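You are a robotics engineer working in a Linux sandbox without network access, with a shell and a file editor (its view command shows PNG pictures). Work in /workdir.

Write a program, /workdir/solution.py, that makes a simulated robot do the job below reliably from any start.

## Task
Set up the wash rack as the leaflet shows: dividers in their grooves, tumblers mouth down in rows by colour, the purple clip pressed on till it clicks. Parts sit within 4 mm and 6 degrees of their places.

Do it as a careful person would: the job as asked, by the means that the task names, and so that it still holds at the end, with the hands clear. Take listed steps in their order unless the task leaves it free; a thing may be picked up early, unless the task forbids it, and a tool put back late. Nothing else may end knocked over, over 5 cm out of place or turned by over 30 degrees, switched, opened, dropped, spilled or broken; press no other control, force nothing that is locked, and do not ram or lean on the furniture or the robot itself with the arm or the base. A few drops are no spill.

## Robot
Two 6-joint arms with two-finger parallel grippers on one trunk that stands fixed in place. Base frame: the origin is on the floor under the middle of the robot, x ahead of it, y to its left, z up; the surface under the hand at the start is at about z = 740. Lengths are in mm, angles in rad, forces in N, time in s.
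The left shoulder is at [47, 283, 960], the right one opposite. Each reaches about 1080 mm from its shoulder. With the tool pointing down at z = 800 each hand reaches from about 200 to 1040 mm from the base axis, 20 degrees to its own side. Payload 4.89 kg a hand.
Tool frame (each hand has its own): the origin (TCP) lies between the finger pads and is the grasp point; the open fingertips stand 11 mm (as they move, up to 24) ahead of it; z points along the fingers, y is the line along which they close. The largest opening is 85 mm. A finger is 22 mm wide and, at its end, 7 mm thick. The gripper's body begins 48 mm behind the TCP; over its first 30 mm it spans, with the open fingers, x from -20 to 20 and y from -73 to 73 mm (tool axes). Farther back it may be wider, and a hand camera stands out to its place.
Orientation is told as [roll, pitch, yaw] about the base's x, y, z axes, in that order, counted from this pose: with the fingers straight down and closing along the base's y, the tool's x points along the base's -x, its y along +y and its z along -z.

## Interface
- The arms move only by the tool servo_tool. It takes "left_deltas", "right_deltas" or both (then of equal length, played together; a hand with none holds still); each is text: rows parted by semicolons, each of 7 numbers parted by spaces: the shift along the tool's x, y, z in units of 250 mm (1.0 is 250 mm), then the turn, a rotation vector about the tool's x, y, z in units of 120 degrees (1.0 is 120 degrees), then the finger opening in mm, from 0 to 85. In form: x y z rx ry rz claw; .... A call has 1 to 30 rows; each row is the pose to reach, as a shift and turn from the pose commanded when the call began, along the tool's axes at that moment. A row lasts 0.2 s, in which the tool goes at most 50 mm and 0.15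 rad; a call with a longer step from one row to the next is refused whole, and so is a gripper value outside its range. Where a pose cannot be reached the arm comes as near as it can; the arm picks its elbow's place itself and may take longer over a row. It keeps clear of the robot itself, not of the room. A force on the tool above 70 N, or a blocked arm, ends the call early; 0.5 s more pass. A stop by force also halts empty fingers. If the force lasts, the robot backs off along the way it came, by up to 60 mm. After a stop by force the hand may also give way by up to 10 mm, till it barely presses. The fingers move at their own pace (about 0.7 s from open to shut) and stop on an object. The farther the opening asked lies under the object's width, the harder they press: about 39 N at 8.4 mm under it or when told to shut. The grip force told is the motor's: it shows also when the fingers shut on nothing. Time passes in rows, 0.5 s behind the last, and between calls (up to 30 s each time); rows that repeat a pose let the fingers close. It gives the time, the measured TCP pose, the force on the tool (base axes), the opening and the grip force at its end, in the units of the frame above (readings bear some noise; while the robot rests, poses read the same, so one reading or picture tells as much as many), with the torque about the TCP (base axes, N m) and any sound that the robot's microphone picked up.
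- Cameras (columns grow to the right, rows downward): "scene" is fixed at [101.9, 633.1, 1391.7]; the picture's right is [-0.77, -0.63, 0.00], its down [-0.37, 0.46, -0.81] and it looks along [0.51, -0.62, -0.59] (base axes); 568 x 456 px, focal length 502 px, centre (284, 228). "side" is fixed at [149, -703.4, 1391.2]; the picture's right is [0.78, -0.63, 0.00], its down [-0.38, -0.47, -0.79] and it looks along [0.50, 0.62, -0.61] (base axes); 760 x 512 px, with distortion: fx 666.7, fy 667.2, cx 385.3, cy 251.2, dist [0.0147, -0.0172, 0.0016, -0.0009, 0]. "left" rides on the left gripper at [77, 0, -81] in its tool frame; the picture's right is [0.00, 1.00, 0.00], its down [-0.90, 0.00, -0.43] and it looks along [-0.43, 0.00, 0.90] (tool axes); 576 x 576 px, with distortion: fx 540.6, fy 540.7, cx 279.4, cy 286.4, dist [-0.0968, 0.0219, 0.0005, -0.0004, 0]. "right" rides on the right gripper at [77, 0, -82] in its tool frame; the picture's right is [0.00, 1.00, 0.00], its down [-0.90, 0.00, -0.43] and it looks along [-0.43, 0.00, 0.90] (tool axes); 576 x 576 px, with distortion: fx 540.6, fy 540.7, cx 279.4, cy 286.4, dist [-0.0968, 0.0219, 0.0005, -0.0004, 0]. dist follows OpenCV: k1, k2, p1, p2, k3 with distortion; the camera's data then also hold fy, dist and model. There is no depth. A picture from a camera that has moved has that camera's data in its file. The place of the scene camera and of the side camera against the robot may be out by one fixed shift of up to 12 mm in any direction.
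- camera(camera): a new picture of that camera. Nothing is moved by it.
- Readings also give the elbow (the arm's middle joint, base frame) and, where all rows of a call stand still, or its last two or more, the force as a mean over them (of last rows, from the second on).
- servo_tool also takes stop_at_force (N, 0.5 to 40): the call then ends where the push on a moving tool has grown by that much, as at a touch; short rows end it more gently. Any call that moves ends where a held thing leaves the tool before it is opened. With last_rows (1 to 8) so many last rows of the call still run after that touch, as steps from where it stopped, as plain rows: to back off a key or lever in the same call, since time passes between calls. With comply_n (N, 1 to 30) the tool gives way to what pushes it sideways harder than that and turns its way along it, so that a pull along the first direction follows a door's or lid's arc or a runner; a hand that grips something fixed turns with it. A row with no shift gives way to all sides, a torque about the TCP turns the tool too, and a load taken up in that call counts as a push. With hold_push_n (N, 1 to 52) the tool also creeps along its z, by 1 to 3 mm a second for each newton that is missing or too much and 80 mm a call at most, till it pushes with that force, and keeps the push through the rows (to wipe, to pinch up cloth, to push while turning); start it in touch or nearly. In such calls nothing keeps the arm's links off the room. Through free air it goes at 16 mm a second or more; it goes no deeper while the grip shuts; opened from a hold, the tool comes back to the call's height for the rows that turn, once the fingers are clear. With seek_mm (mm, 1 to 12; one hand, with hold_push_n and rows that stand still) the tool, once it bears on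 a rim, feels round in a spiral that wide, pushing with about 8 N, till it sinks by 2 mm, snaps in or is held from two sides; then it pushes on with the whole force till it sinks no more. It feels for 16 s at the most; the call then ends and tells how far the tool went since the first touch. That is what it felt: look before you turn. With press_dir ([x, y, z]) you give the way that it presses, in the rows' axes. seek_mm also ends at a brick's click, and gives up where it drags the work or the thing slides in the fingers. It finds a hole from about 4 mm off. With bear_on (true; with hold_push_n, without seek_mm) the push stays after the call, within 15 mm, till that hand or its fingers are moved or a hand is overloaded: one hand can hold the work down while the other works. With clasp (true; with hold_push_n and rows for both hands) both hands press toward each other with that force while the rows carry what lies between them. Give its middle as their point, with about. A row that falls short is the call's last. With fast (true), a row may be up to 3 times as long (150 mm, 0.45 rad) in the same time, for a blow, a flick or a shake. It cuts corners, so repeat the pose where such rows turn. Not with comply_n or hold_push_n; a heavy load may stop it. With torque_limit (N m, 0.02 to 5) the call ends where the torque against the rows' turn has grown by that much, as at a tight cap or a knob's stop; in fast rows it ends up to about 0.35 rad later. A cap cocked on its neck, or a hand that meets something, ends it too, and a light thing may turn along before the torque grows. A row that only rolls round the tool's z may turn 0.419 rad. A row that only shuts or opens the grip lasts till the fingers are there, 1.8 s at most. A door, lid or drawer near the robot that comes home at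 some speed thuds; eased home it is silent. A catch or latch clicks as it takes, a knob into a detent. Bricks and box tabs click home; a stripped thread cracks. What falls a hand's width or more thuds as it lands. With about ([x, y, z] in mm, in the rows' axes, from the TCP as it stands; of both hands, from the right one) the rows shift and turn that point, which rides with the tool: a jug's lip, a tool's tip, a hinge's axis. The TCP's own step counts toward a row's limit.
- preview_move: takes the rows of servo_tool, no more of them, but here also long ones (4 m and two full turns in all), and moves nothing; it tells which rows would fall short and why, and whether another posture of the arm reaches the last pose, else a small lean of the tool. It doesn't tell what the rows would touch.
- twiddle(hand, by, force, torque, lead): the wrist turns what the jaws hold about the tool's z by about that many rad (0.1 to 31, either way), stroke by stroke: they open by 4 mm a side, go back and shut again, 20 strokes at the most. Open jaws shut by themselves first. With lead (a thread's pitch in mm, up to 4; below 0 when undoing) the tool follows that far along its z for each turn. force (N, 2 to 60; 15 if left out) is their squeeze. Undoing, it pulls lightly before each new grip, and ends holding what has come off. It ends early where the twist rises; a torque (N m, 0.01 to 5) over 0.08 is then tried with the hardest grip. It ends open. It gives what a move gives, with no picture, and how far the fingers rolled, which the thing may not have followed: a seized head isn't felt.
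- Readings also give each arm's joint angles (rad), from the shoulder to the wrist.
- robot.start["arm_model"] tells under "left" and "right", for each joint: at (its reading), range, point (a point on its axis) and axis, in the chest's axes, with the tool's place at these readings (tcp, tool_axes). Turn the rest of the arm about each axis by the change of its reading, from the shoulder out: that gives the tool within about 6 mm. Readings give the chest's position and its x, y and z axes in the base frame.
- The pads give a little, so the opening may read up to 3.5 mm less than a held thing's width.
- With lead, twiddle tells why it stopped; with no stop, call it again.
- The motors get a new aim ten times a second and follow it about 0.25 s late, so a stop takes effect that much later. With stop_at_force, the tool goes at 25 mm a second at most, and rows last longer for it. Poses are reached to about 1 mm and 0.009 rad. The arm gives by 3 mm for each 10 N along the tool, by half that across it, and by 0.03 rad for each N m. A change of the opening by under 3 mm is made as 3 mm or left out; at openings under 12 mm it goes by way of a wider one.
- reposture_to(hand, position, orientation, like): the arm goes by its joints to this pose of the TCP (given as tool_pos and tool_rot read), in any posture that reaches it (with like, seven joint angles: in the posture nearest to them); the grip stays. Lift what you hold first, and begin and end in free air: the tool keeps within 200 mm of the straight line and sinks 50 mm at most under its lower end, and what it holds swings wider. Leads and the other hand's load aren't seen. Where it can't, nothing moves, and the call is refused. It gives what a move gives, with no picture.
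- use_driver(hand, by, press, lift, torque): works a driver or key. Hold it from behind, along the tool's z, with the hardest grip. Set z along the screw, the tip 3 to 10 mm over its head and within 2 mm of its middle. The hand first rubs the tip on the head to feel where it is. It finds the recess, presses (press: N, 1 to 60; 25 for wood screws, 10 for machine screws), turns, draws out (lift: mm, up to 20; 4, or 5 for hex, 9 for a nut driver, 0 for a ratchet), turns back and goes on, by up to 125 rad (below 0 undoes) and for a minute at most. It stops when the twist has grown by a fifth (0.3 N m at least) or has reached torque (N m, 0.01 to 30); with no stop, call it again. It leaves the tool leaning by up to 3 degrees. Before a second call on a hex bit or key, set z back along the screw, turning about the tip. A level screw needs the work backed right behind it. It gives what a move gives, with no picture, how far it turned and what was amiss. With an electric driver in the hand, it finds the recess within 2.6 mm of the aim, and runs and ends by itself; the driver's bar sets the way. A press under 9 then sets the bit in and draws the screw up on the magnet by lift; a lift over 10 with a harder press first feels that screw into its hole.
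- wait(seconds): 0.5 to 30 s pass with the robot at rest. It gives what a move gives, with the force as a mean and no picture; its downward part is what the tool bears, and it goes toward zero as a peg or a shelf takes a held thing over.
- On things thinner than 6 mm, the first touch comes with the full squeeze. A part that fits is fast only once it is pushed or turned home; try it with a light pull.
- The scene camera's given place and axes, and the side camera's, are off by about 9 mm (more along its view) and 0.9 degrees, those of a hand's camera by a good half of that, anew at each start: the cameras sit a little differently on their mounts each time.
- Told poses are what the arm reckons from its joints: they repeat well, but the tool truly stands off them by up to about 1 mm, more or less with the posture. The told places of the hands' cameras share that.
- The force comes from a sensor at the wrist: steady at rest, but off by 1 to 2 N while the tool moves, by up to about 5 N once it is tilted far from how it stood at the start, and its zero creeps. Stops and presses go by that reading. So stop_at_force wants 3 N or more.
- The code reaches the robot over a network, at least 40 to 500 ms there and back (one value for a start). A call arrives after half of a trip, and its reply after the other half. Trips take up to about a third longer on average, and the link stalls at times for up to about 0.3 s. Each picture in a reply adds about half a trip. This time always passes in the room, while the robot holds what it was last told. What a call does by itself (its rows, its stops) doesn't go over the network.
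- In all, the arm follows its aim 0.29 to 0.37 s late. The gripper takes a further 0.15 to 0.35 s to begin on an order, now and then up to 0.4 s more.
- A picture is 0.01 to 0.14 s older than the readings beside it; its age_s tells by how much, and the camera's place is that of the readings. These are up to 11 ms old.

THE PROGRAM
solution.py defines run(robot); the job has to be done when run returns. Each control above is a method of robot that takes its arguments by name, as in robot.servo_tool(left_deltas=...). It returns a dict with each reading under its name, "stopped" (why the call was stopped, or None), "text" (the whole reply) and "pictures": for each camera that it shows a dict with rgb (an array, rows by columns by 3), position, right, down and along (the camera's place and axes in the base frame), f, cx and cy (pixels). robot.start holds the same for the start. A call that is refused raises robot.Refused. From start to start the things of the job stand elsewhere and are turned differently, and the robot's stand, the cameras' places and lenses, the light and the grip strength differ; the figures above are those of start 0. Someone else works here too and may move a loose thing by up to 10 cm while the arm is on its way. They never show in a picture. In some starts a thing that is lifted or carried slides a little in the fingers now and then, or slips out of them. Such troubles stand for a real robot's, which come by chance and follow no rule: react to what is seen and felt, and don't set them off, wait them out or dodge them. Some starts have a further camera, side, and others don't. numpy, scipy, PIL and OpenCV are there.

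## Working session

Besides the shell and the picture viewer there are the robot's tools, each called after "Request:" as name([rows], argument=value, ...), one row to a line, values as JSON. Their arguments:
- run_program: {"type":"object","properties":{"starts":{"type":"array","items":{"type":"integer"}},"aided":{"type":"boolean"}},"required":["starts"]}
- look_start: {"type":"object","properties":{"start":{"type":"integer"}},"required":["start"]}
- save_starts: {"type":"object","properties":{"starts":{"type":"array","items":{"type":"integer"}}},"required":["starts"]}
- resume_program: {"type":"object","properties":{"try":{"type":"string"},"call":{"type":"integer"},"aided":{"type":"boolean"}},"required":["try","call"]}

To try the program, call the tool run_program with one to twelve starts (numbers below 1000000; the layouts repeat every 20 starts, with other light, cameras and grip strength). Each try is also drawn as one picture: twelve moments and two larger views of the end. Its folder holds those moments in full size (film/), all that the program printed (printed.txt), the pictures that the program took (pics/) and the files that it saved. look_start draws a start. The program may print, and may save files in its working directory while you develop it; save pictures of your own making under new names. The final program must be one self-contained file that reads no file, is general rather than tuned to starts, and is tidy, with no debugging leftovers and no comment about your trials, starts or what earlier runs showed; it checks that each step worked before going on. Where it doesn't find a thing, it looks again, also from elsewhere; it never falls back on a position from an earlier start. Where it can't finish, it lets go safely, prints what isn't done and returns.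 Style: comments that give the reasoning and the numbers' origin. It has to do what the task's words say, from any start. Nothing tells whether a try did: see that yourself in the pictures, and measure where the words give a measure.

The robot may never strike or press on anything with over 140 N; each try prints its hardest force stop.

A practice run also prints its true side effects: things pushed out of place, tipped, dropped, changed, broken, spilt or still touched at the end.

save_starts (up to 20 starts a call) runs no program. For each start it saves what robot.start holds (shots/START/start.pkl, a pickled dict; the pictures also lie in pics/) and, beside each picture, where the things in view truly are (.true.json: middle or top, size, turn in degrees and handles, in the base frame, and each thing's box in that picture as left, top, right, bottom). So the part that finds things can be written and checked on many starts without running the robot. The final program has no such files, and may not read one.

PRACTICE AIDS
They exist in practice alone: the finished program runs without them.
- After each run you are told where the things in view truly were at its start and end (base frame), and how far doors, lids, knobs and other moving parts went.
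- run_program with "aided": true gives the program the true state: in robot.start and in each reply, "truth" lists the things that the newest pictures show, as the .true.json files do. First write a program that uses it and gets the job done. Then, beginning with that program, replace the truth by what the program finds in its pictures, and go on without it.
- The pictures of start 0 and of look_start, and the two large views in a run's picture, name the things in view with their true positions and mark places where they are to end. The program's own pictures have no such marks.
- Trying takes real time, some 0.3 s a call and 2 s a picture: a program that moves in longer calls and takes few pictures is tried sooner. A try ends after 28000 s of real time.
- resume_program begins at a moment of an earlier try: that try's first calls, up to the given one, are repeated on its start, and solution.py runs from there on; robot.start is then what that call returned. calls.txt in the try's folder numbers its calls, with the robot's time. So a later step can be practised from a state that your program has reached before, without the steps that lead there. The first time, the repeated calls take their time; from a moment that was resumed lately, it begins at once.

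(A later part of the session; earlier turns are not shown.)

```bash
cd /workdir && cat src/b_vision.py
```

```text
def sample(image, uv):
    uv = np.asarray(uv, np.float32)
    flat = uv.reshape(-1, 2)
    rows = -(-len(flat) // 1000)
    grid = np.resize(flat, (rows, 1000, 2))
    out = cv2.remap(np.asarray(image, np.float32), grid, None, cv2.INTER_LINEAR, borderMode=cv2.BORDER_REPLICATE)
    return out.reshape(rows * 1000, -1)[:len(flat)].reshape(uv.shape[:-1] + image.shape[2:])


def log_chroma(rgb):
    log = np.log(cv2.GaussianBlur(rgb, (0, 0), 0.8) + 6)
    return np.dstack([log[..., 0] - log[..., 1], log[..., 2] - log[..., 1]])


class View:
    def __init__(self, picture, neutral=None, fix=np.zeros(6), gap=None, mount=MOUNT):
        self.rgb = picture["rgb"].astype(np.float32)
        self.size = np.array(self.rgb.shape[1::-1])
        axes = np.array([picture["right"], picture["down"], picture["along"]], float).T
        self.told = Pose(picture["position"], Rotation.from_matrix(axes).as_matrix())
        self.f = np.array([picture["f"], picture.get("fy") or picture["f"]], float)
        self.centre = np.array([picture["cx"], picture["cy"]], float)
        self.dist = np.zeros(5) if picture.get("dist") is None else np.array(picture["dist"], float)
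        chroma = log_chroma(self.rgb)
        self.neutral = np.median(chroma, axis=(0, 1)) if neutral is None else neutral
        self.chroma = chroma - self.neutral.astype(np.float32)
        hue = np.degrees(np.arctan2(self.chroma[..., 1], self.chroma[..., 0]))
        strength = np.linalg.norm(self.chroma, axis=2)
        self.gap, self.mount, self.blocks = gap, mount, []
        self.blanked = {name: np.zeros(hue.shape, np.uint8) for name in HUES}
        self.correct(fix)
        self.masks = {name: cv2.medianBlur(((hue > lo) & (hue < hi) & (strength > least)).astype(np.uint8), 3)
                      for name, (lo, hi, least) in HUES.items()}
        self.coloured = cv2.dilate(cv2.morphologyEx(sum(self.masks.values()), cv2.MORPH_OPEN, np.ones((3, 3))),
                                   np.ones((7, 7)))

    def correct(self, fix):
        """Applies the camera's mounting error, and blanks out the fingers as they appear from there."""
        self.pose = self.told.nudged(fix)
        self.tool = self.told * self.mount.inv()
        self.fingers = np.zeros(self.rgb.shape[:2], np.uint8)
        if self.gap is not None:
            inner, tip = self.gap / 2, tip_reach(self.gap)
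            for side, part in itertools.product((-1, 1), (box(-11.5, 11.5, inner - 0.5, inner + 9, tip - 40, tip + 0.5),
                                                          box(-11.5, 11.5, inner, inner + 14, tip - 40, tip - 6),
                                                          box(-20, 20, inner, inner + 32, tip - 60, tip - 38))):
                uv = self.project(self.tool(part * [1, side, 1]))
                cv2.fillConvexPoly(self.fingers, cv2.convexHull(np.round(uv).astype(np.int32)), 1)

    def pixels(self, local):
        xy = local[..., :2] / np.maximum(local[..., 2:], 1.0)
        x, y = xy[..., 0], xy[..., 1]
        k1, k2, p1, p2, k3 = self.dist
        r2 = np.minimum(x * x + y * y, 1.5)
        gain = 1 + r2 * (k1 + r2 * (k2 + r2 * k3))
        return np.stack([x * gain + 2 * p1 * x * y + p2 * (r2 + 2 * x * x),
                         y * gain + p1 * (r2 + 2 * y * y) + 2 * p2 * x * y], -1) * self.f + self.centre

    def project(self, points):
        return self.pixels((np.asarray(points, float) - self.pose.p) @ self.pose.R)

    def rays(self, uv):
        seen = (np.asarray(uv, float).reshape(-1, 2) - self.centre) / self.f
        xy = cv2.undistortPoints(seen[:, None], np.eye(3), self.dist)[:, 0]
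        return np.c_[xy, np.ones(len(xy))] @ self.pose.R.T

    def on_level(self, uv, z):
        rays = self.rays(uv)
        return self.pose.p + rays * ((z - self.pose.p[2]) / np.minimum(rays[:, 2:], -1e-3))

    def shows(self, uv, margin=3):
        return ((uv > margin) & (uv < self.size - 1 - margin)).all(-1) & (sample(self.fingers, uv) < 0.01)

    def normals(self, points, along):
        step = self.project(points + along) - self.project(points)
        return np.c_[step[:, 1], -step[:, 0]] / np.linalg.norm(step, axis=1, keepdims=True).clip(1e-9)

    def strongest_edge(self, uv, normal, reach):
        """Offset along each normal of the strongest step within reach, and whether there is a clear one."""
        steps = np.arange(-reach - 1, reach + 1.01, 0.5)
        profile = sample(self.rgb, uv[:, None] + normal[:, None] * steps[:, None])
        slope = np.linalg.norm(profile[:, 3:] - profile[:, :-3], axis=2)
        slope = slope[:, 1:] + slope[:, :-1]
        best = slope.argmax(1)
        at = best.clip(1, slope.shape[1] - 2)
        a, b, c = (slope[np.arange(len(uv)), at + k] for k in (-1, 0, 1))
        offset = steps[at + 2] + 0.25 * (c - a) / np.maximum(2 * b - a - c, 1e-3)
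        return offset, (best == at) & (b > 16)


def rack_edges(rack, view, with_floor):
    """Points on those edges of the rack (its own frame) that the camera sees against something farther off.

    With each comes the direction in which the rack ends there, and whether it is on the rim.
    """
    eye = rack.inv()(view.pose.p)
    groups = []
    for out, run in (spin.R.T[:2] for spin in spins(4)):
        spread = np.linspace(-98, 98, 50)[:, None] * run + RACK_HEIGHT * EZ
        if eye @ out < RACK_HALF:
            groups.append((spread + RACK_HALF * out, out, True))
        if eye @ out > RACK_HALF - RACK_WALL:
            groups.append((spread + (RACK_HALF - RACK_WALL) * out, -out, True))
        if with_floor:
            holes = (np.arange(-6, 6) + 0.5) * GRID_PITCH
            a, b = np.meshgrid(holes + GRID_HOLE / 2, np.r_[holes - 2, holes + 2])
            floor = a.reshape(-1, 1) * out + b.reshape(-1, 1) * run + RACK_FLOOR * EZ
            at_rim = floor + (eye - floor) * (RACK_HEIGHT - RACK_FLOOR) / (eye[2] - RACK_FLOOR)
            groups.append((floor[(floor @ out < eye @ out) & (np.abs(at_rim[:, :2]).max(1) < 98)], -out, False))
    points, beyond, on_rim = zip(*groups)
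    counts = [len(group) for group in points]
    return np.vstack(points), np.repeat(beyond, counts, 0), np.repeat(on_rim, counts)


def match_rack(rack, view, reach_mm, with_floor):
    points, beyond, on_rim = rack_edges(rack, view, with_floor)
    uv = view.project(rack(points))
    free = view.shows(uv, 6) & (sample(view.coloured, uv) < 0.01)
    points, beyond, on_rim, uv = points[free], beyond[free], on_rim[free], uv[free]
    if not len(uv):
        return points, uv, uv, on_rim, on_rim
    normal = view.normals(rack(points), np.cross(beyond, EZ) @ rack.R.T)
    reach = max(2, round(reach_mm * view.f[0] / np.linalg.norm(rack(RACK_HEIGHT * EZ) - view.pose.p)))
    offset, clear = view.strongest_edge(uv, normal, reach)
    found = uv + normal * offset[:, None]
    # Wall and grid bars are both 6 mm thick, so edges alone also fit 6 mm off. The table behind an edge is not beige.
    against_table = ~on_rim | ((points * beyond).sum(1) > 0)
    paler = (sample(view.chroma, found - 2.5 * normal) - sample(view.chroma, found + 2.5 * normal)) @ BEIGE
    clear &= ~against_table | (paler > 0.025)
    return points[clear], found[clear], normal[clear], on_rim[clear], on_rim


def solve(residual, spreads, scale=0.4, worth=1.0, start=None):
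    """Robust Gauss-Newton from zero; each unknown is expected within its spread, and is fixed where that is 0."""
    spreads = np.asarray(spreads, float)
    free = np.flatnonzero(spreads)
    x = np.zeros(len(spreads)) if start is None else np.array(start, float)
    for _ in range(3):
        r = residual(x)
        jac = np.array([(residual(x + 0.01 * np.eye(len(x))[k]) - r) / 0.01 for k in free]).T
        step = np.zeros(len(free))
        for width in np.array([16, 8, 4, 2, 1, 1, 1]) * scale:
            weight = worth / (1 + ((r + jac @ step) / width) ** 2)
            prior = 1 / spreads[free] ** 2
            step = -np.linalg.solve((jac.T * weight) @ jac + np.diag(prior), (jac.T * weight) @ r + prior * x[free])
        x[free] += step
    return x


def misfit_of(pose, views, matches):
    """Pixels between a posed thing's edge points and the edges matched to them, across those edges."""
    return np.concatenate([((view.project(pose(m[0])) - m[1]) * m[2]).sum(1) for view, m in zip(views, matches)])


def rack_agreement(rack, view):
    """The share of the rim and of the floor's grid in sight that lies on edges of the picture, whichever is less."""
    match = match_rack(rack, view, 1.5, True)
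    good = np.abs(misfit_of(rack, [view], [match])) < 1.2
    rim = good[match[3]].sum() / max(match[4].sum(), 40)
    floor = (good[~match[3]].sum() + 30) / ((~match[4]).sum() + 30)
    return min(rim, 1.2 * floor)


def fit_rack(rack, view, reaches=(3, 2, 1.5, 1.2), height_free=False):
    """The pose nearby that puts the rack's edges on the picture's, and how well the rim agrees then."""
    for reach in reaches:
        match = match_rack(rack, view, reach, reach < 3)
        if match[3].sum() < 20:
            return rack, 0.0
        rack = rack.nudged(solve(lambda x: misfit_of(rack.nudged(x), [view], [match]), [10, 10, 10 * height_free, 0, 0, 50]))
    return rack, rack_agreement(rack, view)


def rack_candidates(view, table, around, radius, yaws=np.radians(np.arange(0, 90, 1.5)), count=4):
    """Squares of the rim's size that the picture shows at the rim's height, the best first."""
    cell = 1.5
    ticks = np.arange(-radius - RACK_HALF - 10, radius + RACK_HALF + 10, cell)
    outer, inner = round(RACK_HALF / cell), round((RACK_HALF - RACK_WALL) / cell)
    middle = (outer + inner) // 2
    log = np.log(cv2.GaussianBlur(view.rgb, (0, 0), 0.7).mean(2) + 10)
    beige = np.clip(view.chroma @ BEIGE, 0, 0.25) * (view.coloured < 0.5)
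    image = np.dstack([log, beige.astype(np.float32)])
    found = []
    for yaw in yaws:
        frame = Pose([around[0], around[1], table], turn(EZ, yaw))
        corners = np.linspace(0, len(ticks) - 1, 33) * cell + ticks[0]
        coarse = view.project(frame(np.dstack(np.meshgrid(corners, corners) + (np.full((33, 33), RACK_HEIGHT),))))
        at = np.linspace(0, 32, len(ticks), dtype=np.float32)
        uv = cv2.remap(coarse.astype(np.float32), *np.meshgrid(at, at), cv2.INTER_LINEAR)
        flat = cv2.remap(image, uv, None, cv2.INTER_LINEAR)
        seen = 1 - cv2.remap(view.fingers, uv, None, cv2.INTER_NEAREST, borderValue=1)
        score = 0
        for axis in (0, 1):
            line = (1, 2 * inner) if axis == 1 else (2 * inner, 1)
            step = np.abs(np.roll(flat, 1, axis) - np.roll(flat, -1, axis))
            edge = cv2.blur(np.minimum(step[..., 0] / 0.25 + step[..., 1] / 0.15, 1) * seen, line)
            tint = cv2.blur(flat[..., 1] * seen, line) / 0.2
            for side in (-1, 1):
                wall = (np.roll(edge, side * outer, axis) + np.roll(edge, side * inner, axis)
                        + np.roll(tint, side * middle, axis) - np.roll(tint, side * (outer + 4), axis))
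                score = score + np.sqrt(np.maximum(wall, 0))
        score = score[outer + 4:-outer - 4, outer + 4:-outer - 4]
        row, col = np.unravel_index(score.argmax(), score.shape)
        found.append((score.max(), Pose(frame([ticks[col + outer + 4], ticks[row + outer + 4], 0]), frame.R)))
    return [pose for _, pose in sorted(found, key=lambda item: -item[0])[:count]]


def find_rack(view, table, around, radius, height_free=False):
    """The best fit of the rack near a point; a poor one is tried again a wall's thickness off in each direction."""
    def best(poses):
        return max((fit_rack(pose, view, height_free=height_free) for pose in poses), key=lambda fit: fit[1])
    rack, agree = best(rack_candidates(view, table, around, radius))
    if agree < 0.75:
        rack, agree = best(rack * Pose((x, y, 0)) for x, y in itertools.product((0, -RACK_WALL, RACK_WALL), repeat=2))
    return rack, agree


def facing_like(rack, known):
    """The rack's rim looks the same every quarter turn: takes the turn nearest to a known pose."""
    return min((rack * Pose(R=turn(EZ, k * np.pi / 2)) for k in range(4)), key=lambda pose: pose.gap_to(known)[1])


def match_fingers(views):
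    """Finds four edges of each open finger; gives their misfit as a function of the camera's mounting error."""
    edges = [((-11, 42.7, -12), (-11, 42.7, 5)), ((-6, 42.8, 11), (6, 42.8, 11)),
             ((9.7, 44, 9.7), (9.7, 48.5, 9.7)), ((11, 44.1, -12), (11, 44.1, 5))]
    points = np.vstack([np.linspace(a, b, 10) * [1, side, 1] for side in (-1, 1) for a, b in edges])
    along = np.repeat([unit(np.subtract(b, a)) * [1, side, 1] for side in (-1, 1) for a, b in edges], 10, 0)
    view = copy.copy(views[0])
    view.rgb, view.pose = np.mean([each.rgb for each in views], 0), view.mount
    normal, found = view.normals(points, along), view.project(points)
    log = np.log(view.rgb.mean(2) + 10)
    shifts = np.dstack(np.meshgrid(*[np.arange(-70.0, 71)] * 2)).reshape(-1, 1, 2)
    for finger in (slice(0, 40), slice(40, 80)):
        outline, across = found[finger][:30], normal[finger][:30]
        outward = 1.5 * across * np.sign(((outline - found[finger].mean(0)) * across).sum(1, keepdims=True))
        contrast = sample(log, outline + shifts + outward) - sample(log, outline + shifts - outward)
        found[finger] += shifts[np.minimum(contrast, 0.4).mean(1).argmax()]
    clear = np.ones(len(points), bool)

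    def misfit(fix):
        return ((view.pixels(view.mount.nudged(fix).inv()(points)) - found) * normal).sum(1)[clear]
    fix = solve(misfit, MOUNT_SPREAD, 3, 0.5)
    for reach in (4, 2):
        view.pose = view.mount.nudged(fix)
        offset, clear = view.strongest_edge(view.project(points), normal, reach)
        found = view.project(points) + normal * offset[:, None]
        fix = solve(misfit, MOUNT_SPREAD, 0.4, 0.5, fix)
    return fix, misfit


def calibrate(views, rack):
    """Mounting error of a hand camera and the rack's pose, from views of the rack at several yaws."""
    fix, finger_misfit = match_fingers(views)

    def joint_fit(matches, fix, rack, scale):
        def misfit(x):
            moved = rack.nudged(x[6:])
            return np.concatenate([finger_misfit(x[:6])] + [
                ((view.pixels((view.told.nudged(x[:6]).inv() * moved)(m[0])) - m[1]) * m[2]).sum(1) for view, m in matches])
        worth = np.concatenate([np.full(len(finger_misfit(fix)), 0.5)] + [np.where(m[3], 0.2, 0.1) for _, m in matches])
        x = solve(misfit, np.r_[MOUNT_SPREAD, 30, 30, 30, 0, 0, 100], scale, worth, np.r_[fix, np.zeros(6)])
        return x[:6], rack.nudged(x[6:])

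    # The first view is a close one, which shows too little of the rim to find the rack by itself.
    matches = []
    for view in views[1:]:
        view.correct(fix)
        own, agree = find_rack(view, rack.p[2], rack.p, 20, True)
        if agree > 0.5:
            matches.append((view, match_rack(facing_like(own, rack), view, 1.5, True)))
    if len(matches) < 3:
        return None
    for scale in (1.5, 0.6, 0.4, 0.4):
        fix, rack = joint_fit(matches, fix, rack, scale)
        for view in views:
            view.correct(fix)
        matches = [(view, match_rack(rack, view, 1.5, True)) for view in views]
    return (fix, rack) if all(rack_agreement(rack, view) > 0.6 for view in views[1:]) else None


def nub_scores(rack, views):
    """For each of the four walls, how much paler the places of the two nubs are than the rim beside them."""
    scores = np.zeros(4)
    for k, view in itertools.product(range(4), views):
        wall = rack * Pose(R=turn(EZ, k * np.pi / 2))
        for side in (-1, 1):
            mid = RACK_HALF - RACK_WALL / 2
            uv = view.project(wall([[mid, side * (NUB + 1), RACK_HEIGHT + 4], [mid, side * (NUB + 22), RACK_HEIGHT],
                                    [mid, side * 4, RACK_HEIGHT]]))
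            if view.shows(uv).all():
                beige = sample(view.chroma, uv) @ BEIGE
                light = np.log(sample(view.rgb, uv).mean(1) + 6)
                scores[k] += beige[1:].mean() - beige[0] + 0.5 * (light[0] - light[1:].mean())
    return scores


def outline(solid, pose, view, spacing):
    """Points (in the solid's frame) along the outline that the camera sees, with outward normals in the picture."""
    hulls, edges = [], []
    for piece in solid:
        local = view.pose.inv()(pose(piece))
        flat = (1000 * local[:, :2] / local[:, 2:].clip(5)).astype(np.float32)
        ring = cv2.convexHull(flat, returnPoints=False)[:, 0]
        hulls.append(flat[ring])
        a, run = piece[ring], piece[np.roll(ring, -1)] - piece[ring]
        length = np.linalg.norm(run, axis=1)
        ends = np.cumsum(length)
        walked = np.arange(spacing / 2, ends[-1], spacing)
        k = np.searchsorted(ends, walked)
        along = run[k] / length[k, None]
        edges.append((a[k] + along * (walked - ends[k] + length[k])[:, None], along))
    points, along = (np.vstack(column) for column in zip(*edges))
    normal = view.normals(pose(points), 0.1 * along @ pose.R.T)
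    local = view.pose.inv()(pose(points))
    beyond = 1000 * local[:, :2] / local[:, 2:].clip(5) + 2 * normal
    free = local[:, 2] > 30
    if len(solid) > 1:
        free &= [all(cv2.pointPolygonTest(hull, tuple(point), False) < 0 for hull in hulls) for point in beyond]
    return points[free], normal[free]


def match_outline(part, pose, view, reach_mm, keep=None):
    """Where the part's colour ends next to each outline point; also how many of the points are in sight."""
    points, normal = outline(part.solid, pose, view, part.spacing)
    uv = view.project(pose(points))
    free = view.shows(uv, 5) & view.shows(uv + 4 * normal, 2) & (sample(view.blanked[part.colour], uv) < 0.01)
    if keep is not None:
        free &= keep(points)
    for block in view.blocks:
        free &= ~block.hides(pose(points), view.pose.p)
    points, normal, uv = points[free], normal[free], uv[free]
    if not len(uv):
        return points, uv, normal, 0
    reach = max(3, round(reach_mm * view.f[0] / np.linalg.norm(pose.p - view.pose.p)))
    steps = np.arange(-reach - 2, reach + 3)
    line = uv[:, None] + normal[:, None] * steps[:, None]
    inside = sample(view.masks[part.colour], line) > 0.5
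    ends = inside[:, :-3] & inside[:, 1:-2] & ~inside[:, 2:-1] & ~inside[:, 3:] & view.shows(line[:, 3:], 1)
    nearest = np.where(ends, np.abs(steps[1:-2] + 0.5), np.inf).argmin(1)
    rough = uv + normal * ((steps[1:-2][nearest] + 0.5) * ends.any(1))[:, None]
    offset, clear = view.strongest_edge(rough, normal, 3)
    good = clear & (ends.any(1) | inside[:, reach])
    return points[good], (rough + normal * offset[:, None])[good], normal[good], len(uv)


def fit_part(part, pose, views, spreads, reaches=(8, 4, 2), keep=None, axes=np.eye(3)):
    """Fits a part's outline to its colour, free along and about the given axes as far as the spreads allow.

    Gives the pose and the share of the outline in sight that agrees.
    """
    frame = Pose(pose(part.middle), axes)
    inner, x, agree = frame.inv() * pose, np.zeros(6), 0.0
    for reach in reaches:
        matches = [match_outline(part, frame.nudged(x) * inner, view, reach, keep) for view in views]
        if sum(len(m[0]) for m in matches) < 10:
            return pose, 0.0

        def misfit(x):
            return misfit_of(frame.nudged(x) * inner, views, matches)
        x = solve(misfit, spreads, 0.7, 0.3, x)
        agree = (np.abs(misfit(x)) < 1.8).sum() / sum(m[3] for m in matches)
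    return frame.nudged(x) * inner, agree


def above(height):
    return lambda points: points[:, 2] > height


def blobs(view, colour, least):
    """The pixels (column, row) of each patch of a colour, largest first."""
    count, labels, stats, _ = cv2.connectedComponentsWithStats(view.masks[colour] * (1 - view.fingers))
    order = 1 + np.argsort(-stats[1:, cv2.CC_STAT_AREA])
    return [np.argwhere(labels == k)[:, ::-1] for k in order if stats[k, cv2.CC_STAT_AREA] >= least]


def distinct(fits, apart):
    """Of fits (pose, agreement) closer together than apart, the best one each; the best first."""
    kept = []
    for pose, agree in sorted(fits, key=lambda fit: -fit[1]):
        if all(np.linalg.norm(pose.p - other.p) > apart for other, _ in kept):
            kept.append((pose, agree))
    return kept


def standing_tumblers(part, view, level):
    """Tumblers standing on a level: places where the whole outline is filled with the colour, fitted to its edge."""
    mask = view.masks[part.colour]
    rows, cols = np.nonzero(cv2.erode(mask, np.ones((9, 9)))[::4, ::4])
    if not len(rows):
        return []
    places = view.on_level(4.0 * np.c_[cols, rows], level + TUMBLER_HEIGHT - 5)
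    places = np.unique(np.round(places[np.linalg.norm(places - view.pose.p, axis=1) < 900] / 3) * 3, axis=0)
    places[:, 2] = level
    probe = part.probe * [0.93, 0.93, 1]
    uv = view.project(places[:, None] + probe)
    seen = view.shows(uv)
    own = sample(mask, uv) * seen
    hidden = np.maximum(~seen, sample(view.coloured, uv)) * (1 - own)
    hidden[:, len(probe) // 2:] *= 0.5
    score = (own + 0.7 * hidden).mean(1)
    fits = []
    while len(score) and score.max() > 0.8:
        place = places[score > score.max() - 0.01]
        place = place[np.linalg.norm(place - place[0], axis=1) < 12].mean(0)
        fits.append(fit_part(part, Pose(place), [view], ON_LEVEL * [1, 1, 0, 0, 0, 0]))
        score[np.linalg.norm(places - place, axis=1) < 20] = 0
    return distinct([fit for fit in fits if fit[1] > 0.45], 45)


def standing_dividers(part, view, level):
    """Dividers standing on edge on a level, seen from above: long thin patches of the colour."""
    fits = []
    for uv in blobs(view, part.colour, 150):
        flat = view.on_level(uv, level + 0.75 * DIVIDER_HEIGHT)[:, :2]
        middle = flat.mean(0)
        along = np.linalg.svd(flat - middle, full_matrices=False)[2][0]
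        run = (flat - middle) @ along
        if 100 < np.ptp(run) < 280:
            axes = turn(EZ, np.arctan2(along[1], along[0]))
            for centre in (run.min() + DIVIDER_HALF, run.max() - DIVIDER_HALF):
                start = Pose([*middle + centre * along, level], axes)
                fits.append(fit_part(part, start, [view], ON_LEVEL, (14, 8, 4, 2), above(40), axes))
    return distinct([fit for fit in fits if fit[1] > 0.45], 25)


def blank_out(view, colour, parts):
    """Takes parts whose poses are known out of a colour's mask, so that only unknown ones are left in it."""
    for part in parts:
        if part.colour == colour:
            ring = cv2.convexHull(np.round(view.project(part.pose(part.points)).clip(-2000, 2000)).astype(np.int32))
            cv2.fillConvexPoly(view.blanked[colour], ring, 1)
            cv2.polylines(view.blanked[colour], [ring], True, 1, 5)
    view.masks[colour] *= 1 - view.blanked[colour]


def patch_near(view, part, point):
    """The pixels of the part's colour that lie where it could be if it touched the ray through a point."""
    size = np.linalg.norm(np.ptp(part.points, axis=0)) * view.f[0] / np.linalg.norm(point - view.pose.p)
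    aim = view.project(point)
    patches = [uv for uv in blobs(view, part.colour, 60) if np.linalg.norm(uv - aim, axis=1).min() < size / 2 + 60]
    if not patches:
        return None
    main = patches[0]
    return np.vstack([uv for uv in patches if len(uv) > len(main) / 6
                      and np.linalg.norm(uv - main.mean(0), axis=1).max() < 0.8 * size or uv is main])


def search_pose(part, views, around):
    """A part's pose in any attitude near a point, from views out of several directions, with its agreement.

    A swarm of poses is bred towards those whose probe points fall on the part's colour in every view and span
    its whole patch. The best is then fitted to the outline, in each of the attitudes that look nearly the same.
    """
    patches = [patch_near(view, part, around) for view in views]
    if any(uv is None for uv in patches):
        return None, 0.0
    across = [np.eye(3) - np.outer(ray, ray) for view, uv in zip(views, patches) for ray in [unit(view.rays(uv.mean(0))[0])]]
    around = np.linalg.solve(sum(across), sum(plane @ view.pose.p for plane, view in zip(across, views)))
    compass = np.array([spin.R[:2, 0] for spin in spins(12)]).T
    clues = []
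    for view, uv in zip(views, patches):
        scale = np.linalg.norm(around - view.pose.p) / view.f[0]
        away = scale * cv2.distanceTransform(1 - view.masks[part.colour], cv2.DIST_L2, 5)
        hidden = np.pad(np.maximum(view.fingers, view.coloured)[1:-1, 1:-1], 1, constant_values=1) > 0.5
        clues.append((view, np.where(hidden, away.clip(0, 3), np.sqrt(3 * away).clip(0, away)).astype(np.float32),
                      np.percentile(uv @ compass, 99.5, axis=0), scale))

    def cost(points):
        total = 0
        for view, penalty, extent, scale in clues:
            uv = view.project(points)
            total = total + sample(penalty, uv).mean(1) + np.log1p(scale * (extent - (uv @ compass).max(1)).clip(0)).mean(1)
        return total
    random, half = np.random.default_rng(0), np.ptp(part.points, axis=0) / 2
    swing = 20 / (20 + np.linalg.norm(np.cross(np.eye(3), half), axis=1))
    fits = []
    while len(fits) < 4 * len(part.lookalikes) and max((agree for _, agree in fits), default=0) < 0.8:
        places = around + random.normal(size=(4000, 3)) * half.max() / 8
        turns = Rotation.from_quat(random.normal(size=(4000, 4)))
        for width in np.geomspace(1, 0.05, 18):
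            points = np.einsum("nij,kj->nki", turns.as_matrix(), part.probe - part.middle) + places[:, None]
            parents = np.tile(np.argsort(cost(points))[:40], 25)
            noise = random.normal(size=(len(parents), 6)) * width * (np.arange(len(parents)) >= 40)[:, None]
            places = places[parents] + noise[:, :3] * (3 + half.max() / 10)
            turns = turns[parents] * Rotation.from_rotvec(noise[:, 3:] * swing)
        best = Pose(places[0], turns[0].as_matrix()) * Pose(-part.middle)
        fits += [fit_part(part, part.turned(best, flip), views, FREE, (6, 4, 2.5, 1.5)) for flip in part.lookalikes]
    return max(fits, key=lambda fit: fit[1])
```

```bash
cd /workdir && cat src/c_motion.py
```

```text
UPPER_AND_FOREARM, WRIST_ASIDE, WRIST_LINK, WRIST_TO_TCP = 817.0, 134.0, 100.0, 242.0
JOINT_RADII = np.array([60, 70, 85.0])
SPIN_LIMIT = 3.054 - 0.1
CLEAR_HEIGHT = 106.0
LET_GO = 12.0


class Trouble(Exception):
    """A step did not go as planned; the step is begun anew from a fresh look."""


class Mislaid(Trouble):
    """A part is not where it was thought to be; it is to be looked for near a point."""

    def __init__(self, part, near, what):
        super().__init__(f"the {part.colour} {part.name} {what}")
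        self.part, self.near = part, near


@functools.lru_cache
def hand_points(opening, width):
    """The hand as points in the tool frame while it shuts from an opening to a width, and the room to leave around each."""
    inner, tip = opening / 2, tip_reach(width)
    boxes = [((63, -15, -115), (98, 15, -83), 5), ((-55, -20, -120), (-30, 20, -82), 5),
             ((-20, -45, -100), (20, 45, -48), 3), ((-30, -30, -190), (30, 30, -100), 10)]
    for side in (-1, 1):
        boxes += [((-11, side * inner, tip - 6), (11, side * (inner + 7), tip), 0),
                  ((-11, side * inner, tip - 38), (11, side * (inner + 12), tip - 6), 0),
                  ((-20, side * inner, tip - 60), (20, side * (inner + 33), tip - 44), 2),
                  ((-20, side * inner, -80), (20, side * (inner / 2 + 52), tip - 60), 2)]
    points = np.array([(*point, pad) for low, high, pad in boxes for point in lattice(low, high, 5.6 + 2 * pad)])
    return points[:, :3], points[:, 3]


def way_in(pose):
    """The steepest way up that stays in the plane of the pads: along it the open hand comes and goes."""
    closing = pose.R[:, 1]
    return unit(EZ - closing * closing[2] - 0.01 * pose.R[:, 2])


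class Arm:
    def __init__(self, robot, name):
        self.robot, self.name = robot, name
        self.side = 1 if name == "left" else -1
        self.base = np.add(robot.start["chest position"], robot.start["arm_model"][name]["point"][0])
        self.mount, self.fix, self.neutral = MOUNT, np.zeros(6), None
        self.opening, self.table = 85.0, TABLE_GUESS
        self.rest = Pose((450, 500 * self.side, 1100), DOWN)
        self.part = self.grasp = self.held = self.source = None
        self.hindered = []
        self.read(robot.start)

    def read(self, reply):
        self.reply = reply
        self.pose = Pose(reply[self.name + "_tool_pos"],
                         Rotation.from_euler("xyz", reply[self.name + "_tool_rot"]).as_matrix() @ DOWN)
        self.force = np.array(reply[self.name + "_force"], float)
        self.gap = float(reply[self.name + "_finger_gap"])

    def posture(self, pose):
        """For a tool pose: reach to spare (mm), the last joint's angle, the arm's heading and the wrist's joints."""
        z = pose.R[:, 2]
        wrist = pose.p - WRIST_TO_TCP * z
        out = wrist - self.base
        heading = np.arctan2(out[1], out[0]) + self.side * np.arcsin(min(1, WRIST_ASIDE / np.hypot(*out[:2])))
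        across = np.array([-np.sin(heading), np.cos(heading), 0])
        link = unit(np.cross(z, across))
        bend = wrist - WRIST_LINK * link
        end = bend + self.side * WRIST_ASIDE * across
        stretch = np.linalg.norm(end - self.base)
        spare = min(UPPER_AND_FOREARM - stretch, stretch - 220, 1000 * (0.9 - abs(z @ across)))
        spin = np.arctan2(np.cross(link, pose.R[:, 0]) @ z, -link @ pose.R[:, 0])
        return spare, spin, heading, np.array([wrist, bend, end])

    def reaches(self, *poses, spare=8):
        return all(p[0] > spare and abs(p[1]) < SPIN_LIMIT for p in map(self.posture, poses))

    def swing_and_yaw(self, pose):
        """A tool's attitude as a swing from straight down and a yaw, the yaw counted as the last joint winds."""
        z = pose.R[:, 2]
        axis = np.cross(-EZ, z)
        swing = axis / max(np.linalg.norm(axis), 1e-9) * np.arccos(np.clip(-z[2], -1, 1))
        level = Rotation.from_rotvec(-swing).as_matrix() @ pose.R @ DOWN
        _, spin, heading, _ = self.posture(pose)
        yaw = np.arctan2(level[1, 0], level[0, 0])
        return np.r_[swing, yaw + 2 * np.pi * round((spin + heading - yaw) / (2 * np.pi))]

    def line(self, start, goal, step):
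        """Poses from start to goal, a row apart, eased at both ends."""
        a, b = self.swing_and_yaw(start), self.swing_and_yaw(goal)
        rows = max(np.linalg.norm(goal.p - start.p) / step, (np.linalg.norm((b - a)[:3]) + abs(b - a)[3]) / 0.14)
        count = max(1, int(np.ceil(rows)))
        pace = np.ones(count) if count < 2 else np.r_[0.5, np.ones(count - 1), 0.5]
        poses = []
        for share in np.cumsum(pace) / pace.sum():
            mix = a + (b - a) * share
            poses.append(Pose(start.p + (goal.p - start.p) * share,
                              Rotation.from_rotvec(mix[:3]).as_matrix() @ hand_axes(mix[3])))
        return poses

    def play(self, poses, **options):
        """Runs poses as rows, 28 a call; tells why it was stopped, or None."""
        for first in range(0, len(poses), 28):
            back = (poses[first - 1] if first else self.pose).inv()
            rows = []
            for pose in poses[first:first + 28]:
                delta = back * pose
                numbers = [*delta.p / 250, *Rotation.from_matrix(delta.R).as_rotvec() / np.radians(120), self.opening]
                rows.append(" ".join(f"{number:.5f}" for number in numbers))
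            try:
                self.read(self.robot.servo_tool(**{self.name + "_deltas": "; ".join(rows)}, **options))
            except self.robot.Refused as refusal:
                raise Trouble(f"a move of the {self.name} hand was refused: {refusal}") from refusal
            stopped = self.reply["stopped"]
            if self.part and (self.gap < 0.8 * self.grasp.width - 2 or "left the tool" in (stopped or "")):
                part, self.part = self.part, None
                raise Mislaid(part, self.pose.p, "slipped out of the hand")
            if stopped:
                return stopped
        return None

    def move(self, *goals, step=40):
        """Through free air along straight lines."""
        for _ in range(2):
            poses = []
            for goal in goals:
                poses += self.line(poses[-1] if poses else self.pose, goal, step)
            stopped = self.play(poses + poses[-1:])
            goals = goals[-1:]
            if stopped:
                break
            if self.pose.gap_to(goals[0])[0] < 5:
                return
        self.hindered.append(goals[0])
        raise Trouble(f"the {self.name} hand was {stopped or 'short of its goal'}")

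    def settle(self, goal):
        """Moves there and trims what the first move leaves over."""
        for _ in range(3):
            self.move(goal, step=25)
            distance, angle = self.pose.gap_to(goal)
            if distance < 0.7 and angle < 0.007:
                break

    def feel(self, goal, force, step=5):
        """Goes slowly towards the goal; tells whether it was stopped by a touch."""
        return self.play(self.line(self.pose, goal, step), stop_at_force=force) is not None

    def grip(self, opening):
        self.opening = float(opening)
        self.play([self.pose] * 3)

    def release(self):
        """Opens just enough to free the part and draws back from it."""
        self.part = None
        self.grip(self.grasp.width + LET_GO)
        self.move(self.pose.shifted(45 * way_in(self.pose)), step=15)

    def look(self, anchored=True):
        picture = self.robot.camera(camera=self.name)["pictures"][self.name]
        view = View(picture, self.neutral, self.fix, self.gap, self.mount)
        if anchored:
            view.told = view.told.shifted(self.pose.p - view.tool.p)
            view.correct(self.fix)
        return view

    def eye_pose(self, target, distance, axes):
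        """The tool pose with these axes at which the camera has the target in the middle of its picture."""
        return Pose(target - axes @ (self.mount.p + distance * self.mount.R[:, 2]), axes)

    def viewpoint(self, target, distance, yaw):
        """As eye_pose for a hand pointing down, but leant outwards as far as the arm's reach asks for."""
        out = unit((target - self.base) * [1, 1, 0])
        for lean in np.radians(np.arange(0, 50, 5)):
            pose = self.eye_pose(target, distance, turn(np.cross(out, EZ), lean) @ hand_axes(yaw))
            if self.reaches(pose, spare=15):
                return pose
        return None

    def heading_to(self, point):
        return self.posture(Pose(point, DOWN))[2]

    def lifted(self, *poses):
        """The poses raised where need be, so that hand and load clear all on the table in any of their attitudes."""
        points = hand_points(0, 0)[0]
        if self.part:
            points = np.vstack([points, self.held(self.part.points)])
        hanging = max(max(-(points @ pose.R[2]).min(), pose.p[2] - (self.posture(pose)[3][:, 2] - JOINT_RADII).min())
                      for pose in [poses[0], *self.line(poses[0], poses[-1], 100)])
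        return [pose.shifted(max(0, self.table + CLEAR_HEIGHT + hanging - pose.p[2]) * EZ) for pose in poses]

    def travel(self, goal, opening=None):
        """Straight up, across and down to the goal; the fingers change their opening only when they are up."""
        start, end = self.lifted(self.pose, goal)
        stops = [start] if start.p[2] > self.pose.p[2] + 2 else []
        if opening not in (None, self.opening):
            if stops:
                self.move(stops.pop())
            self.opening = opening
        low = end.p[2] > goal.p[2] + 2
        self.move(*stops, end if low else goal, step=30 if self.part else 40)
        if low:
            if self.feel(goal, 6):
                self.hindered.append(goal)
                self.move(end, step=15)
                raise Trouble(f"the {self.name} hand met something on its way down")
            self.move(goal)


class Planner:
    """Chooses how an arm takes and sets down a part among obstacles."""

    def __init__(self, arm, blocks):
        self.arm, self.blocks, self.known = arm, blocks, {}

    def strain(self, pose, opening, width):
        """How awkward a working pose is; infinite where it is out of reach or the hand would touch something."""
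        key = (*np.round(pose.p, 1), *np.round(pose.R, 2).flat, opening, width)
            self.known[key] = self.judge(pose, opening, width)

    def judge(self, pose, opening, width):
        _, spin, heading, joints = self.arm.posture(pose)
        z = pose.R[:, 2]
        inward = max(0, -z[0] * np.cos(heading) - z[1] * np.sin(heading))
        points, pads = hand_points(opening, width)
        points, pads = np.vstack([joints, pose(points)]), np.r_[JOINT_RADII, pads]
        if inward > 0.45 or (points[:, 2] - pads).min() < self.arm.table or not self.arm.reaches(pose, pose.shifted(105 * EZ)):
            return np.inf
        low = points[:, 2] - pads < self.arm.table + 150
        points, pads = points[low], pads[low]
        points, pads = np.vstack([points, points[pads == 0] + 30 * way_in(pose)]), np.r_[pads, pads[pads == 0]]
        strain = (spin / np.pi) ** 2 + 6 * (1 + z[2]) + 4 * inward
        strain += 10 * sum(np.less(pose.gap_to(other), (80, 0.35)).all() for other in self.arm.hindered)
        coarse = np.vstack([points[:3], points[::25]])
        for block in self.blocks:
            if len(points) and block.distance(coarse).min() < 100:
                room = (block.distance(points) - pads).min()
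                if room < 1:
                    return np.inf
                strain += 3 * np.exp(-room / 4)
        return strain

    def picks(self, pose, grasps):
        """The grasps that can be had on a part in this pose, each with its strain; the easiest first."""
        picks = [(grasp.cost + self.strain(pose * grasp.pose, grasp.opening, grasp.width), grasp) for grasp in grasps]
        return sorted((pick for pick in picks if pick[0] < np.inf), key=lambda pick: pick[0])

    def carry(self, part, pose, goals, grasps=None):
        """The least strain with which a part gets from a pose to one of the goals, that grasp and that goal; or None."""
        least, best = np.inf, None
        for cost, grasp in self.picks(pose, grasps or part.grasps(pose)):
            if cost >= least:
                break
            for goal in goals:
                total = cost + self.strain(goal * grasp.pose, grasp.width + LET_GO, grasp.width)
                if total < least:
                    least, best = total, (total, grasp, goal)
        return best
```

```bash
cd /workdir && sed -n 1,300p src/d_job.py
```

```text
CELL = 70.0
LEAFLET_BEHIND = 170.0
KINDS = {"blue": Divider, "yellow": Divider, "purple": Clip, "red": Tumbler, "green": Tumbler, "orange": Tumbler}


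class Place:
    """Where a part of a colour belongs in the rack's frame, and how far beside that it is to go in."""

    def __init__(self, colour, pose, entry=(0, 0, 0)):
        self.colour, self.pose, self.entry = colour, pose, np.array(entry, float)


CLIP_PLACE = Place("purple", Pose((RACK_HALF - RACK_WALL / 2, 0, RACK_HEIGHT)))
PLACES = [*(Place("blue", Pose((0, y, RACK_FLOOR))) for y in (-GROOVE, GROOVE)),
          *(Place("yellow", Pose((x, 0, RACK_FLOOR), turn(EZ, np.pi / 2))) for x in (-GROOVE, GROOVE)),
          CLIP_PLACE,
          *(Place(colour, Pose((x, y, RACK_FLOOR)), (-1.8 * (x > 0 and y == 0), 0, 0))
            for colour, x in (("red", -CELL), ("green", 0), ("orange", CELL)) for y in (-CELL, 0, CELL))]


class Scene:
    """What is known of the things on the table, and the ways of finding out."""

    def __init__(self, robot):
        self.left, self.right = Arm(robot, "left"), Arm(robot, "right")
        self.rack = None
        self.loose, self.seated, self.slots, self.footing = [], {}, [], []

    def use(self, arm):
        """Takes the other arm out of the way, unless that one holds out a part."""
        other = self.right if arm is self.left else self.left
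        if other.part is None and other.pose.gap_to(other.rest)[0] > 30:
            other.travel(other.rest)
        return arm

    def arms_for(self, colour, point):
        """Both arms, first the one on whose side a point is; over the rack, the one that works with this colour."""
        aside = point[1] - self.rack.p[1] + (-170 if KINDS[colour] is Tumbler else 170)
        return (self.left, self.right) if aside > 0 else (self.right, self.left)

    def parts(self):
        for place, part in self.seated.items():
            part.pose = self.rack * place.pose
        return self.loose + list(self.seated.values())

    def blocks(self, but=None):
        return rack_blocks(self.rack) + stand_blocks(self.slots) + [part.block() for part in self.parts() if part is not but]

    def in_rack(self, point, margin=0):
        return np.abs(self.rack.inv()(point)[:2]).max() < RACK_HALF + margin

    def look_at(self, arm, spot, distance, swing=0.0):
        """A picture of a spot from above, or None where the arm cannot get there."""
        pose = arm.viewpoint(spot, distance, arm.heading_to(spot) + swing)
        if pose is None:
            return None
        self.use(arm).travel(pose, None if arm.part else 85)
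        return arm.look()

    def survey(self):
        """Finds the rack, calibrates both cameras on it and notes what stands on either side of it."""
        for arm, y in ((self.right, -330), (self.left, 60)):
            arm.neutral = None
            self.use(arm).travel(Pose((560, y, 1220), DOWN), 85)
            view = arm.look()
            arm.neutral, arm.fix = view.neutral, match_fingers([view])[0]
        view.correct(arm.fix)
        for spot in ((700, 0), (650, 200), (650, -200), (850, 0), (550, 0)):
            rough, _ = find_rack(view, arm.table, view.on_level(view.centre, arm.table)[0], 230, True)
            view = self.look_at(arm, rough(30 * EZ), 400)
            self.rack, agree = find_rack(view, arm.table, rough.p, 90, True) if view else (None, 0)
            dbg('rack', rough.p, agree)
            if agree > 0.6:
                break
            view = self.look_at(arm, np.array([*spot, arm.table]), 520)
        else:
            raise Trouble("the rack was not found")
        views = self.calibrate(self.left)
        scores = nub_scores(self.rack, views)
        dbg('nubs', scores)
        if np.diff(np.sort(scores))[-1] < 0.5:
            raise Trouble("the rack's white nubs were not found")
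        self.rack = self.rack * spins(4)[scores.argmax()]
        self.calibrate(self.right)
        for colour, aside in (("red", -300), ("blue", 330)):
            self.take_stock(colour, self.rack.p + aside * EY)
        self.footing = [self.rack([x, y, 0]) for x in (-RACK_HALF, RACK_HALF) for y in (-RACK_HALF, RACK_HALF)]
        self.footing += [point for part in self.loose for point in part.pose(part.probe[::4])]

    def calibrate(self, arm):
        heading, views, mounts = self.use(arm).heading_to(self.rack.p), {}, []
        for distance, yaw in ((350, 0), (330, 1.4), (220, 0.5), (330, -1.4)):
            arm.travel(arm.viewpoint(self.rack(30 * EZ), distance, heading + yaw))
            views[distance, yaw] = arm.look(anchored=False)
            mounts.append(arm.pose.inv() * views[distance, yaw].told)
        views = [views[key] for key in sorted(views)]
        arm.mount = Pose(np.mean([mount.p for mount in mounts], 0),
                         Rotation.from_matrix([mount.R for mount in mounts]).mean().as_matrix())
        for view in views:
            view.mount = arm.mount
        found = calibrate(views, self.rack)
        if found is None:
            raise Trouble(f"the {arm.name} camera could not be calibrated on the rack")
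        arm.fix, self.rack = found
        arm.table = self.rack.p[2]
        dbg('cal', arm.name, arm.fix, self.rack.p)
        return views

    def renew_rack(self, arm, view, radius=0):
        """Fits the rack to a picture, if need be anywhere within a radius; tells whether that worked."""
        prior = Pose([*self.rack.p[:2], arm.table], self.rack.R)
        rack, agree = fit_rack(prior, view) if radius else fit_rack(prior, view, (1.3, 1.2))
        if agree < 0.8 and radius:
            rack, agree = max((rack, agree), find_rack(view, arm.table, prior.p, radius), key=lambda fit: fit[1])
        dbg('rack', radius, prior.inv()(rack.p), np.degrees(np.arctan2(rack.R[1, 0], rack.R[0, 0])).round(2), round(agree, 2))
        rack = facing_like(rack, prior)
        if agree < 0.6 or rack.gap_to(prior)[0] > 2 + 2 * radius:
            return False
        self.rack = rack
        return rack.gap_to(prior)[0] < 25

    def see_rack(self, arm):
        """Looks at the rack from above and renews its pose; gives the picture."""
        for distance, swing in ((330, 0), (430, 0), (330, 0), (400, 0.8), (400, -0.8), (330, 0)):
            view = self.look_at(arm, self.rack(30 * EZ), distance, swing)
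            if view and self.renew_rack(arm, view, 130):
                return view
        raise Trouble("the rack was not found")

    def take_stock(self, colour, spot):
        """Looks over a spot and renews the list of loose parts of that colour's kind there."""
        kind, arm = KINDS[colour], self.arms_for(colour, spot)[0]
        view = self.look_at(arm, np.r_[spot[:2], arm.table], 480)
        if view is None:
            return
        unseen = []
        for part in [part for part in self.loose if isinstance(part, kind)]:
            if not (part.standing and kind is not Clip):
                if fit_part(part, part.pose, [view], [2, 2, 1, 0, 0, 0], (4, 2))[1] > 0.3:
                    blank_out(view, part.colour, [part])
                    continue
            self.loose.remove(part)
            if view.shows(view.project(part.pose(part.probe))).mean() < 0.8:
                unseen.append(part)
        found = []
        for colour in [colour for colour in KINDS if KINDS[colour] is kind and kind is not Clip]:
            finder, level = (standing_tumblers, 0) if kind is Tumbler else (standing_dividers, STAND_FLOOR)
            found += [(kind(colour, pose), agree) for pose, agree in finder(kind(colour), view, arm.table + level)
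                      if not self.in_rack(pose.p, 15) and np.linalg.norm(pose.p - self.rack.p) < 650]
        dbg('stock', [(p.colour, p.centre[:2].round().tolist(), round(float(a), 2)) for p, a in found], len(unseen))
        for part in [part for part, _ in sorted(found, key=lambda fit: -fit[1])] + unseen:
            if self.missing(part.colour) and all(np.linalg.norm(part.centre - other.centre) > 35 for other in self.parts()):
                part.standing = part.standing or part not in unseen
                self.loose.append(part)
        if kind is Divider:
            self.note_slots([part.pose for part, _ in found])

    def note_slots(self, poses):
        for pose in poses:
            self.slots = [slot for slot in self.slots if slot.gap_to(pose)[0] > 30] + [pose]

    def missing(self, colour):
        return sum(place.colour == colour for place in PLACES) > sum(part.colour == colour for part in self.parts())

    def hunt(self, colour, near=None):
        """Finds a part that is not on the list, in whatever attitude: first near a point, then all over the table."""
        part, level = KINDS[colour](colour), np.array([1, 1, 0])
        side = -1 if isinstance(part, Tumbler) else 1
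        spots = [] if near is None else [(near * level + self.rack.p[2] * EZ, 0)]
        spots += [(self.rack.p + (x, side * y, 0), swing) for x, swing in ((-60, 0), (30, 1), (-120, -1))
                  for y in (280, 500, 0, -280, -500)]
        for spot, swing in spots:
            view = self.look_at(self.arms_for(colour, spot)[0], spot, 450, swing)
            if view is None:
                continue
            blank_out(view, colour, self.parts())
            patches = [view.on_level(uv.mean(0), spot[2] + 30)[0] for uv in blobs(view, colour, part.least_area)]
            dbg('hunt', colour, spot, [p.round() for p in patches])
            for point in [point for point in patches if np.linalg.norm(point - spot) < 280][:2]:
                if self.locate(part, point):
                    return part
        raise Trouble(f"one {colour} {part.name} is nowhere to be seen")

    def locate(self, part, point):
        """Looks at a point from three sides for a part's pose; puts the part on the list if it is there."""
        arm, views = self.arms_for(part.colour, point)[0], []
        for swing in (-1.1, 0, 1.1):
            yaw = arm.heading_to(point) + swing
            pose = arm.eye_pose(point, part.view_distance, hand_axes(yaw, 0.2))
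            if not arm.reaches(pose):
                pose = arm.viewpoint(point, part.view_distance, yaw)
            if pose:
                self.use(arm).travel(arm.lifted(pose)[0], 85)
                views.append(arm.look())
                blank_out(views[-1], part.colour, self.parts())
                views[-1].blocks = self.blocks()
        part.pose, agree = search_pose(part, views, point) if len(views) > 1 else (None, 0)
        dbg('locate', part.pose and (part.centre, part.pose.R[2], part.pose.R[:, 0]), agree)
        if agree < 0.45:
            return False
        part.tidy_pose(arm.table)
        if part.pose(part.points)[:, 2].min() < arm.table + 4:
            self.footing.append(part.centre)
        self.loose.append(part)
        return True

    def on_table(self, point, margin):
        """Whether a point is among, or within a margin of, things that were seen standing on the table."""
        hull = cv2.convexHull(np.float32(self.footing)[:, :2].copy())
        return cv2.pointPolygonTest(hull, tuple(point[:2]), True) > -margin

    def free_spots(self, part, room):
        """Spots just over the table with this much room, short of the leaflet behind the rack; those near a part first."""
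        grid = part.centre * [1, 1, 0] + [(x, y, self.rack.p[2] + 1.5) for x in range(-300, 301, 20) for y in range(-600, 601, 20)]
        grid = grid[np.min([block.distance(grid) for block in self.blocks(part)], axis=0) > room]
        spots = []
        for spot in sorted(grid, key=lambda spot: np.linalg.norm(spot - part.centre)):
            if (spot[0] < self.rack.p[0] + 60 and not self.in_rack(spot) and self.on_table(spot, 1)
                    and all(np.linalg.norm(spot - other) > 50 for other in spots)):
                spots.append(spot)
        return spots


class Job(Scene):
    def __init__(self, robot):
        super().__init__(robot)
        self.clicked, self.mislaid, self.pushes = False, None, []

    def next_step(self):
        """The first thing that is still to be done, as a method and its arguments; None when all is done."""
        if not self.footing:
            return (self.survey,)
        for place in PLACES:
            if place not in self.seated:
                return self.fill, place
            if place is CLIP_PLACE and not self.clicked:
                return (self.press_clip,)
        return None

    def forget(self, part, near):
        """Takes a part off the lists; it will be looked for near a point."""
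        self.mislaid = part.colour, near
        self.loose = [other for other in self.loose if other is not part]
        self.seated = {place: other for place, other in self.seated.items() if other is not part}

    def recover(self, trouble):
        """Empties the hands: a part goes back to where it came from, or failing that onto what is right below."""
        if isinstance(trouble, Mislaid):
            self.forget(trouble.part, trouble.near)
        for arm in (self.left, self.right):
            if part := arm.part:
                with contextlib.suppress(Trouble):
                    self.set_down(self.use(arm), arm.source)
                with contextlib.suppress(Trouble):
                    if arm.part:
                        arm.feel(arm.pose.shifted((arm.table - arm.pose.p[2]) * EZ), 4)
                        arm.release()
                self.forget(part, arm.pose.p)

    def fill(self, place):
        """Brings a part to a place, or one step nearer to that."""
        kind = KINDS[place.colour]
        if self.mislaid:
            (colour, near), self.mislaid = self.mislaid, None
            if self.adopt(self.hunt(colour, near)):
                return
        wanted = [part.centre for part in self.loose if part.colour == place.colour and part.standing]
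        if wanted:
            self.take_stock(place.colour, np.mean(wanted, 0))
        # A hand that fetches a stray may come low among the tumblers, and they may have been moved since they were seen.
        for spot in [part.centre for part in self.loose if isinstance(part, kind) and not part.standing]:
            self.take_stock("red", spot)
        for colour in KINDS:
            while self.missing(colour):
                if self.adopt(self.hunt(colour)):
                    return
        for part in self.loose:
            if isinstance(part, kind) and not part.upright and kind is not Divider:
                return self.stand_up(part) or self.make_room(part)
        # A part that has strayed goes first: it may lie in the others' way.
        parts = [part for part in self.loose if part.colour == place.colour]
        parts = [part for part in parts if not part.standing] or parts
        plans = [(plan[0] + 3 * rank, arm, part, *plan[1:]) for part in parts
                 for rank, arm in enumerate(self.arms_for(part.colour, part.centre))
                 for plan in [Planner(arm, self.blocks(part)).carry(part, part.pose, self.goals(part, place))] if plan]
        cost, arm, part, grasp, goal = min(plans, key=lambda plan: plan[0], default=(np.inf, None, parts[0], None, None))
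        # Above this strain the hand lies nearly level, with the wrist down among the other things.
        if cost > 11 and kind is Divider and not part.upright:
            if any(self.hand_over(part, free) for free in PLACES if free.colour == part.colour and free not in self.seated):
                return
        if arm is None:
            return self.make_room(part)
        dbg('plan', part.colour, round(cost, 2), arm.name, (part.pose * grasp.pose).R[:, 2], (goal * grasp.pose).R[:, 2], grasp.pose.p, grasp.opening)
        self.take(arm, part, grasp)
        self.insert(arm, place, goal)

    def goals(self, part, place):
        return [(self.rack * place.pose * spin).shifted(part.proud * EZ) for spin in part.symmetry]

    def adopt(self, part):
```

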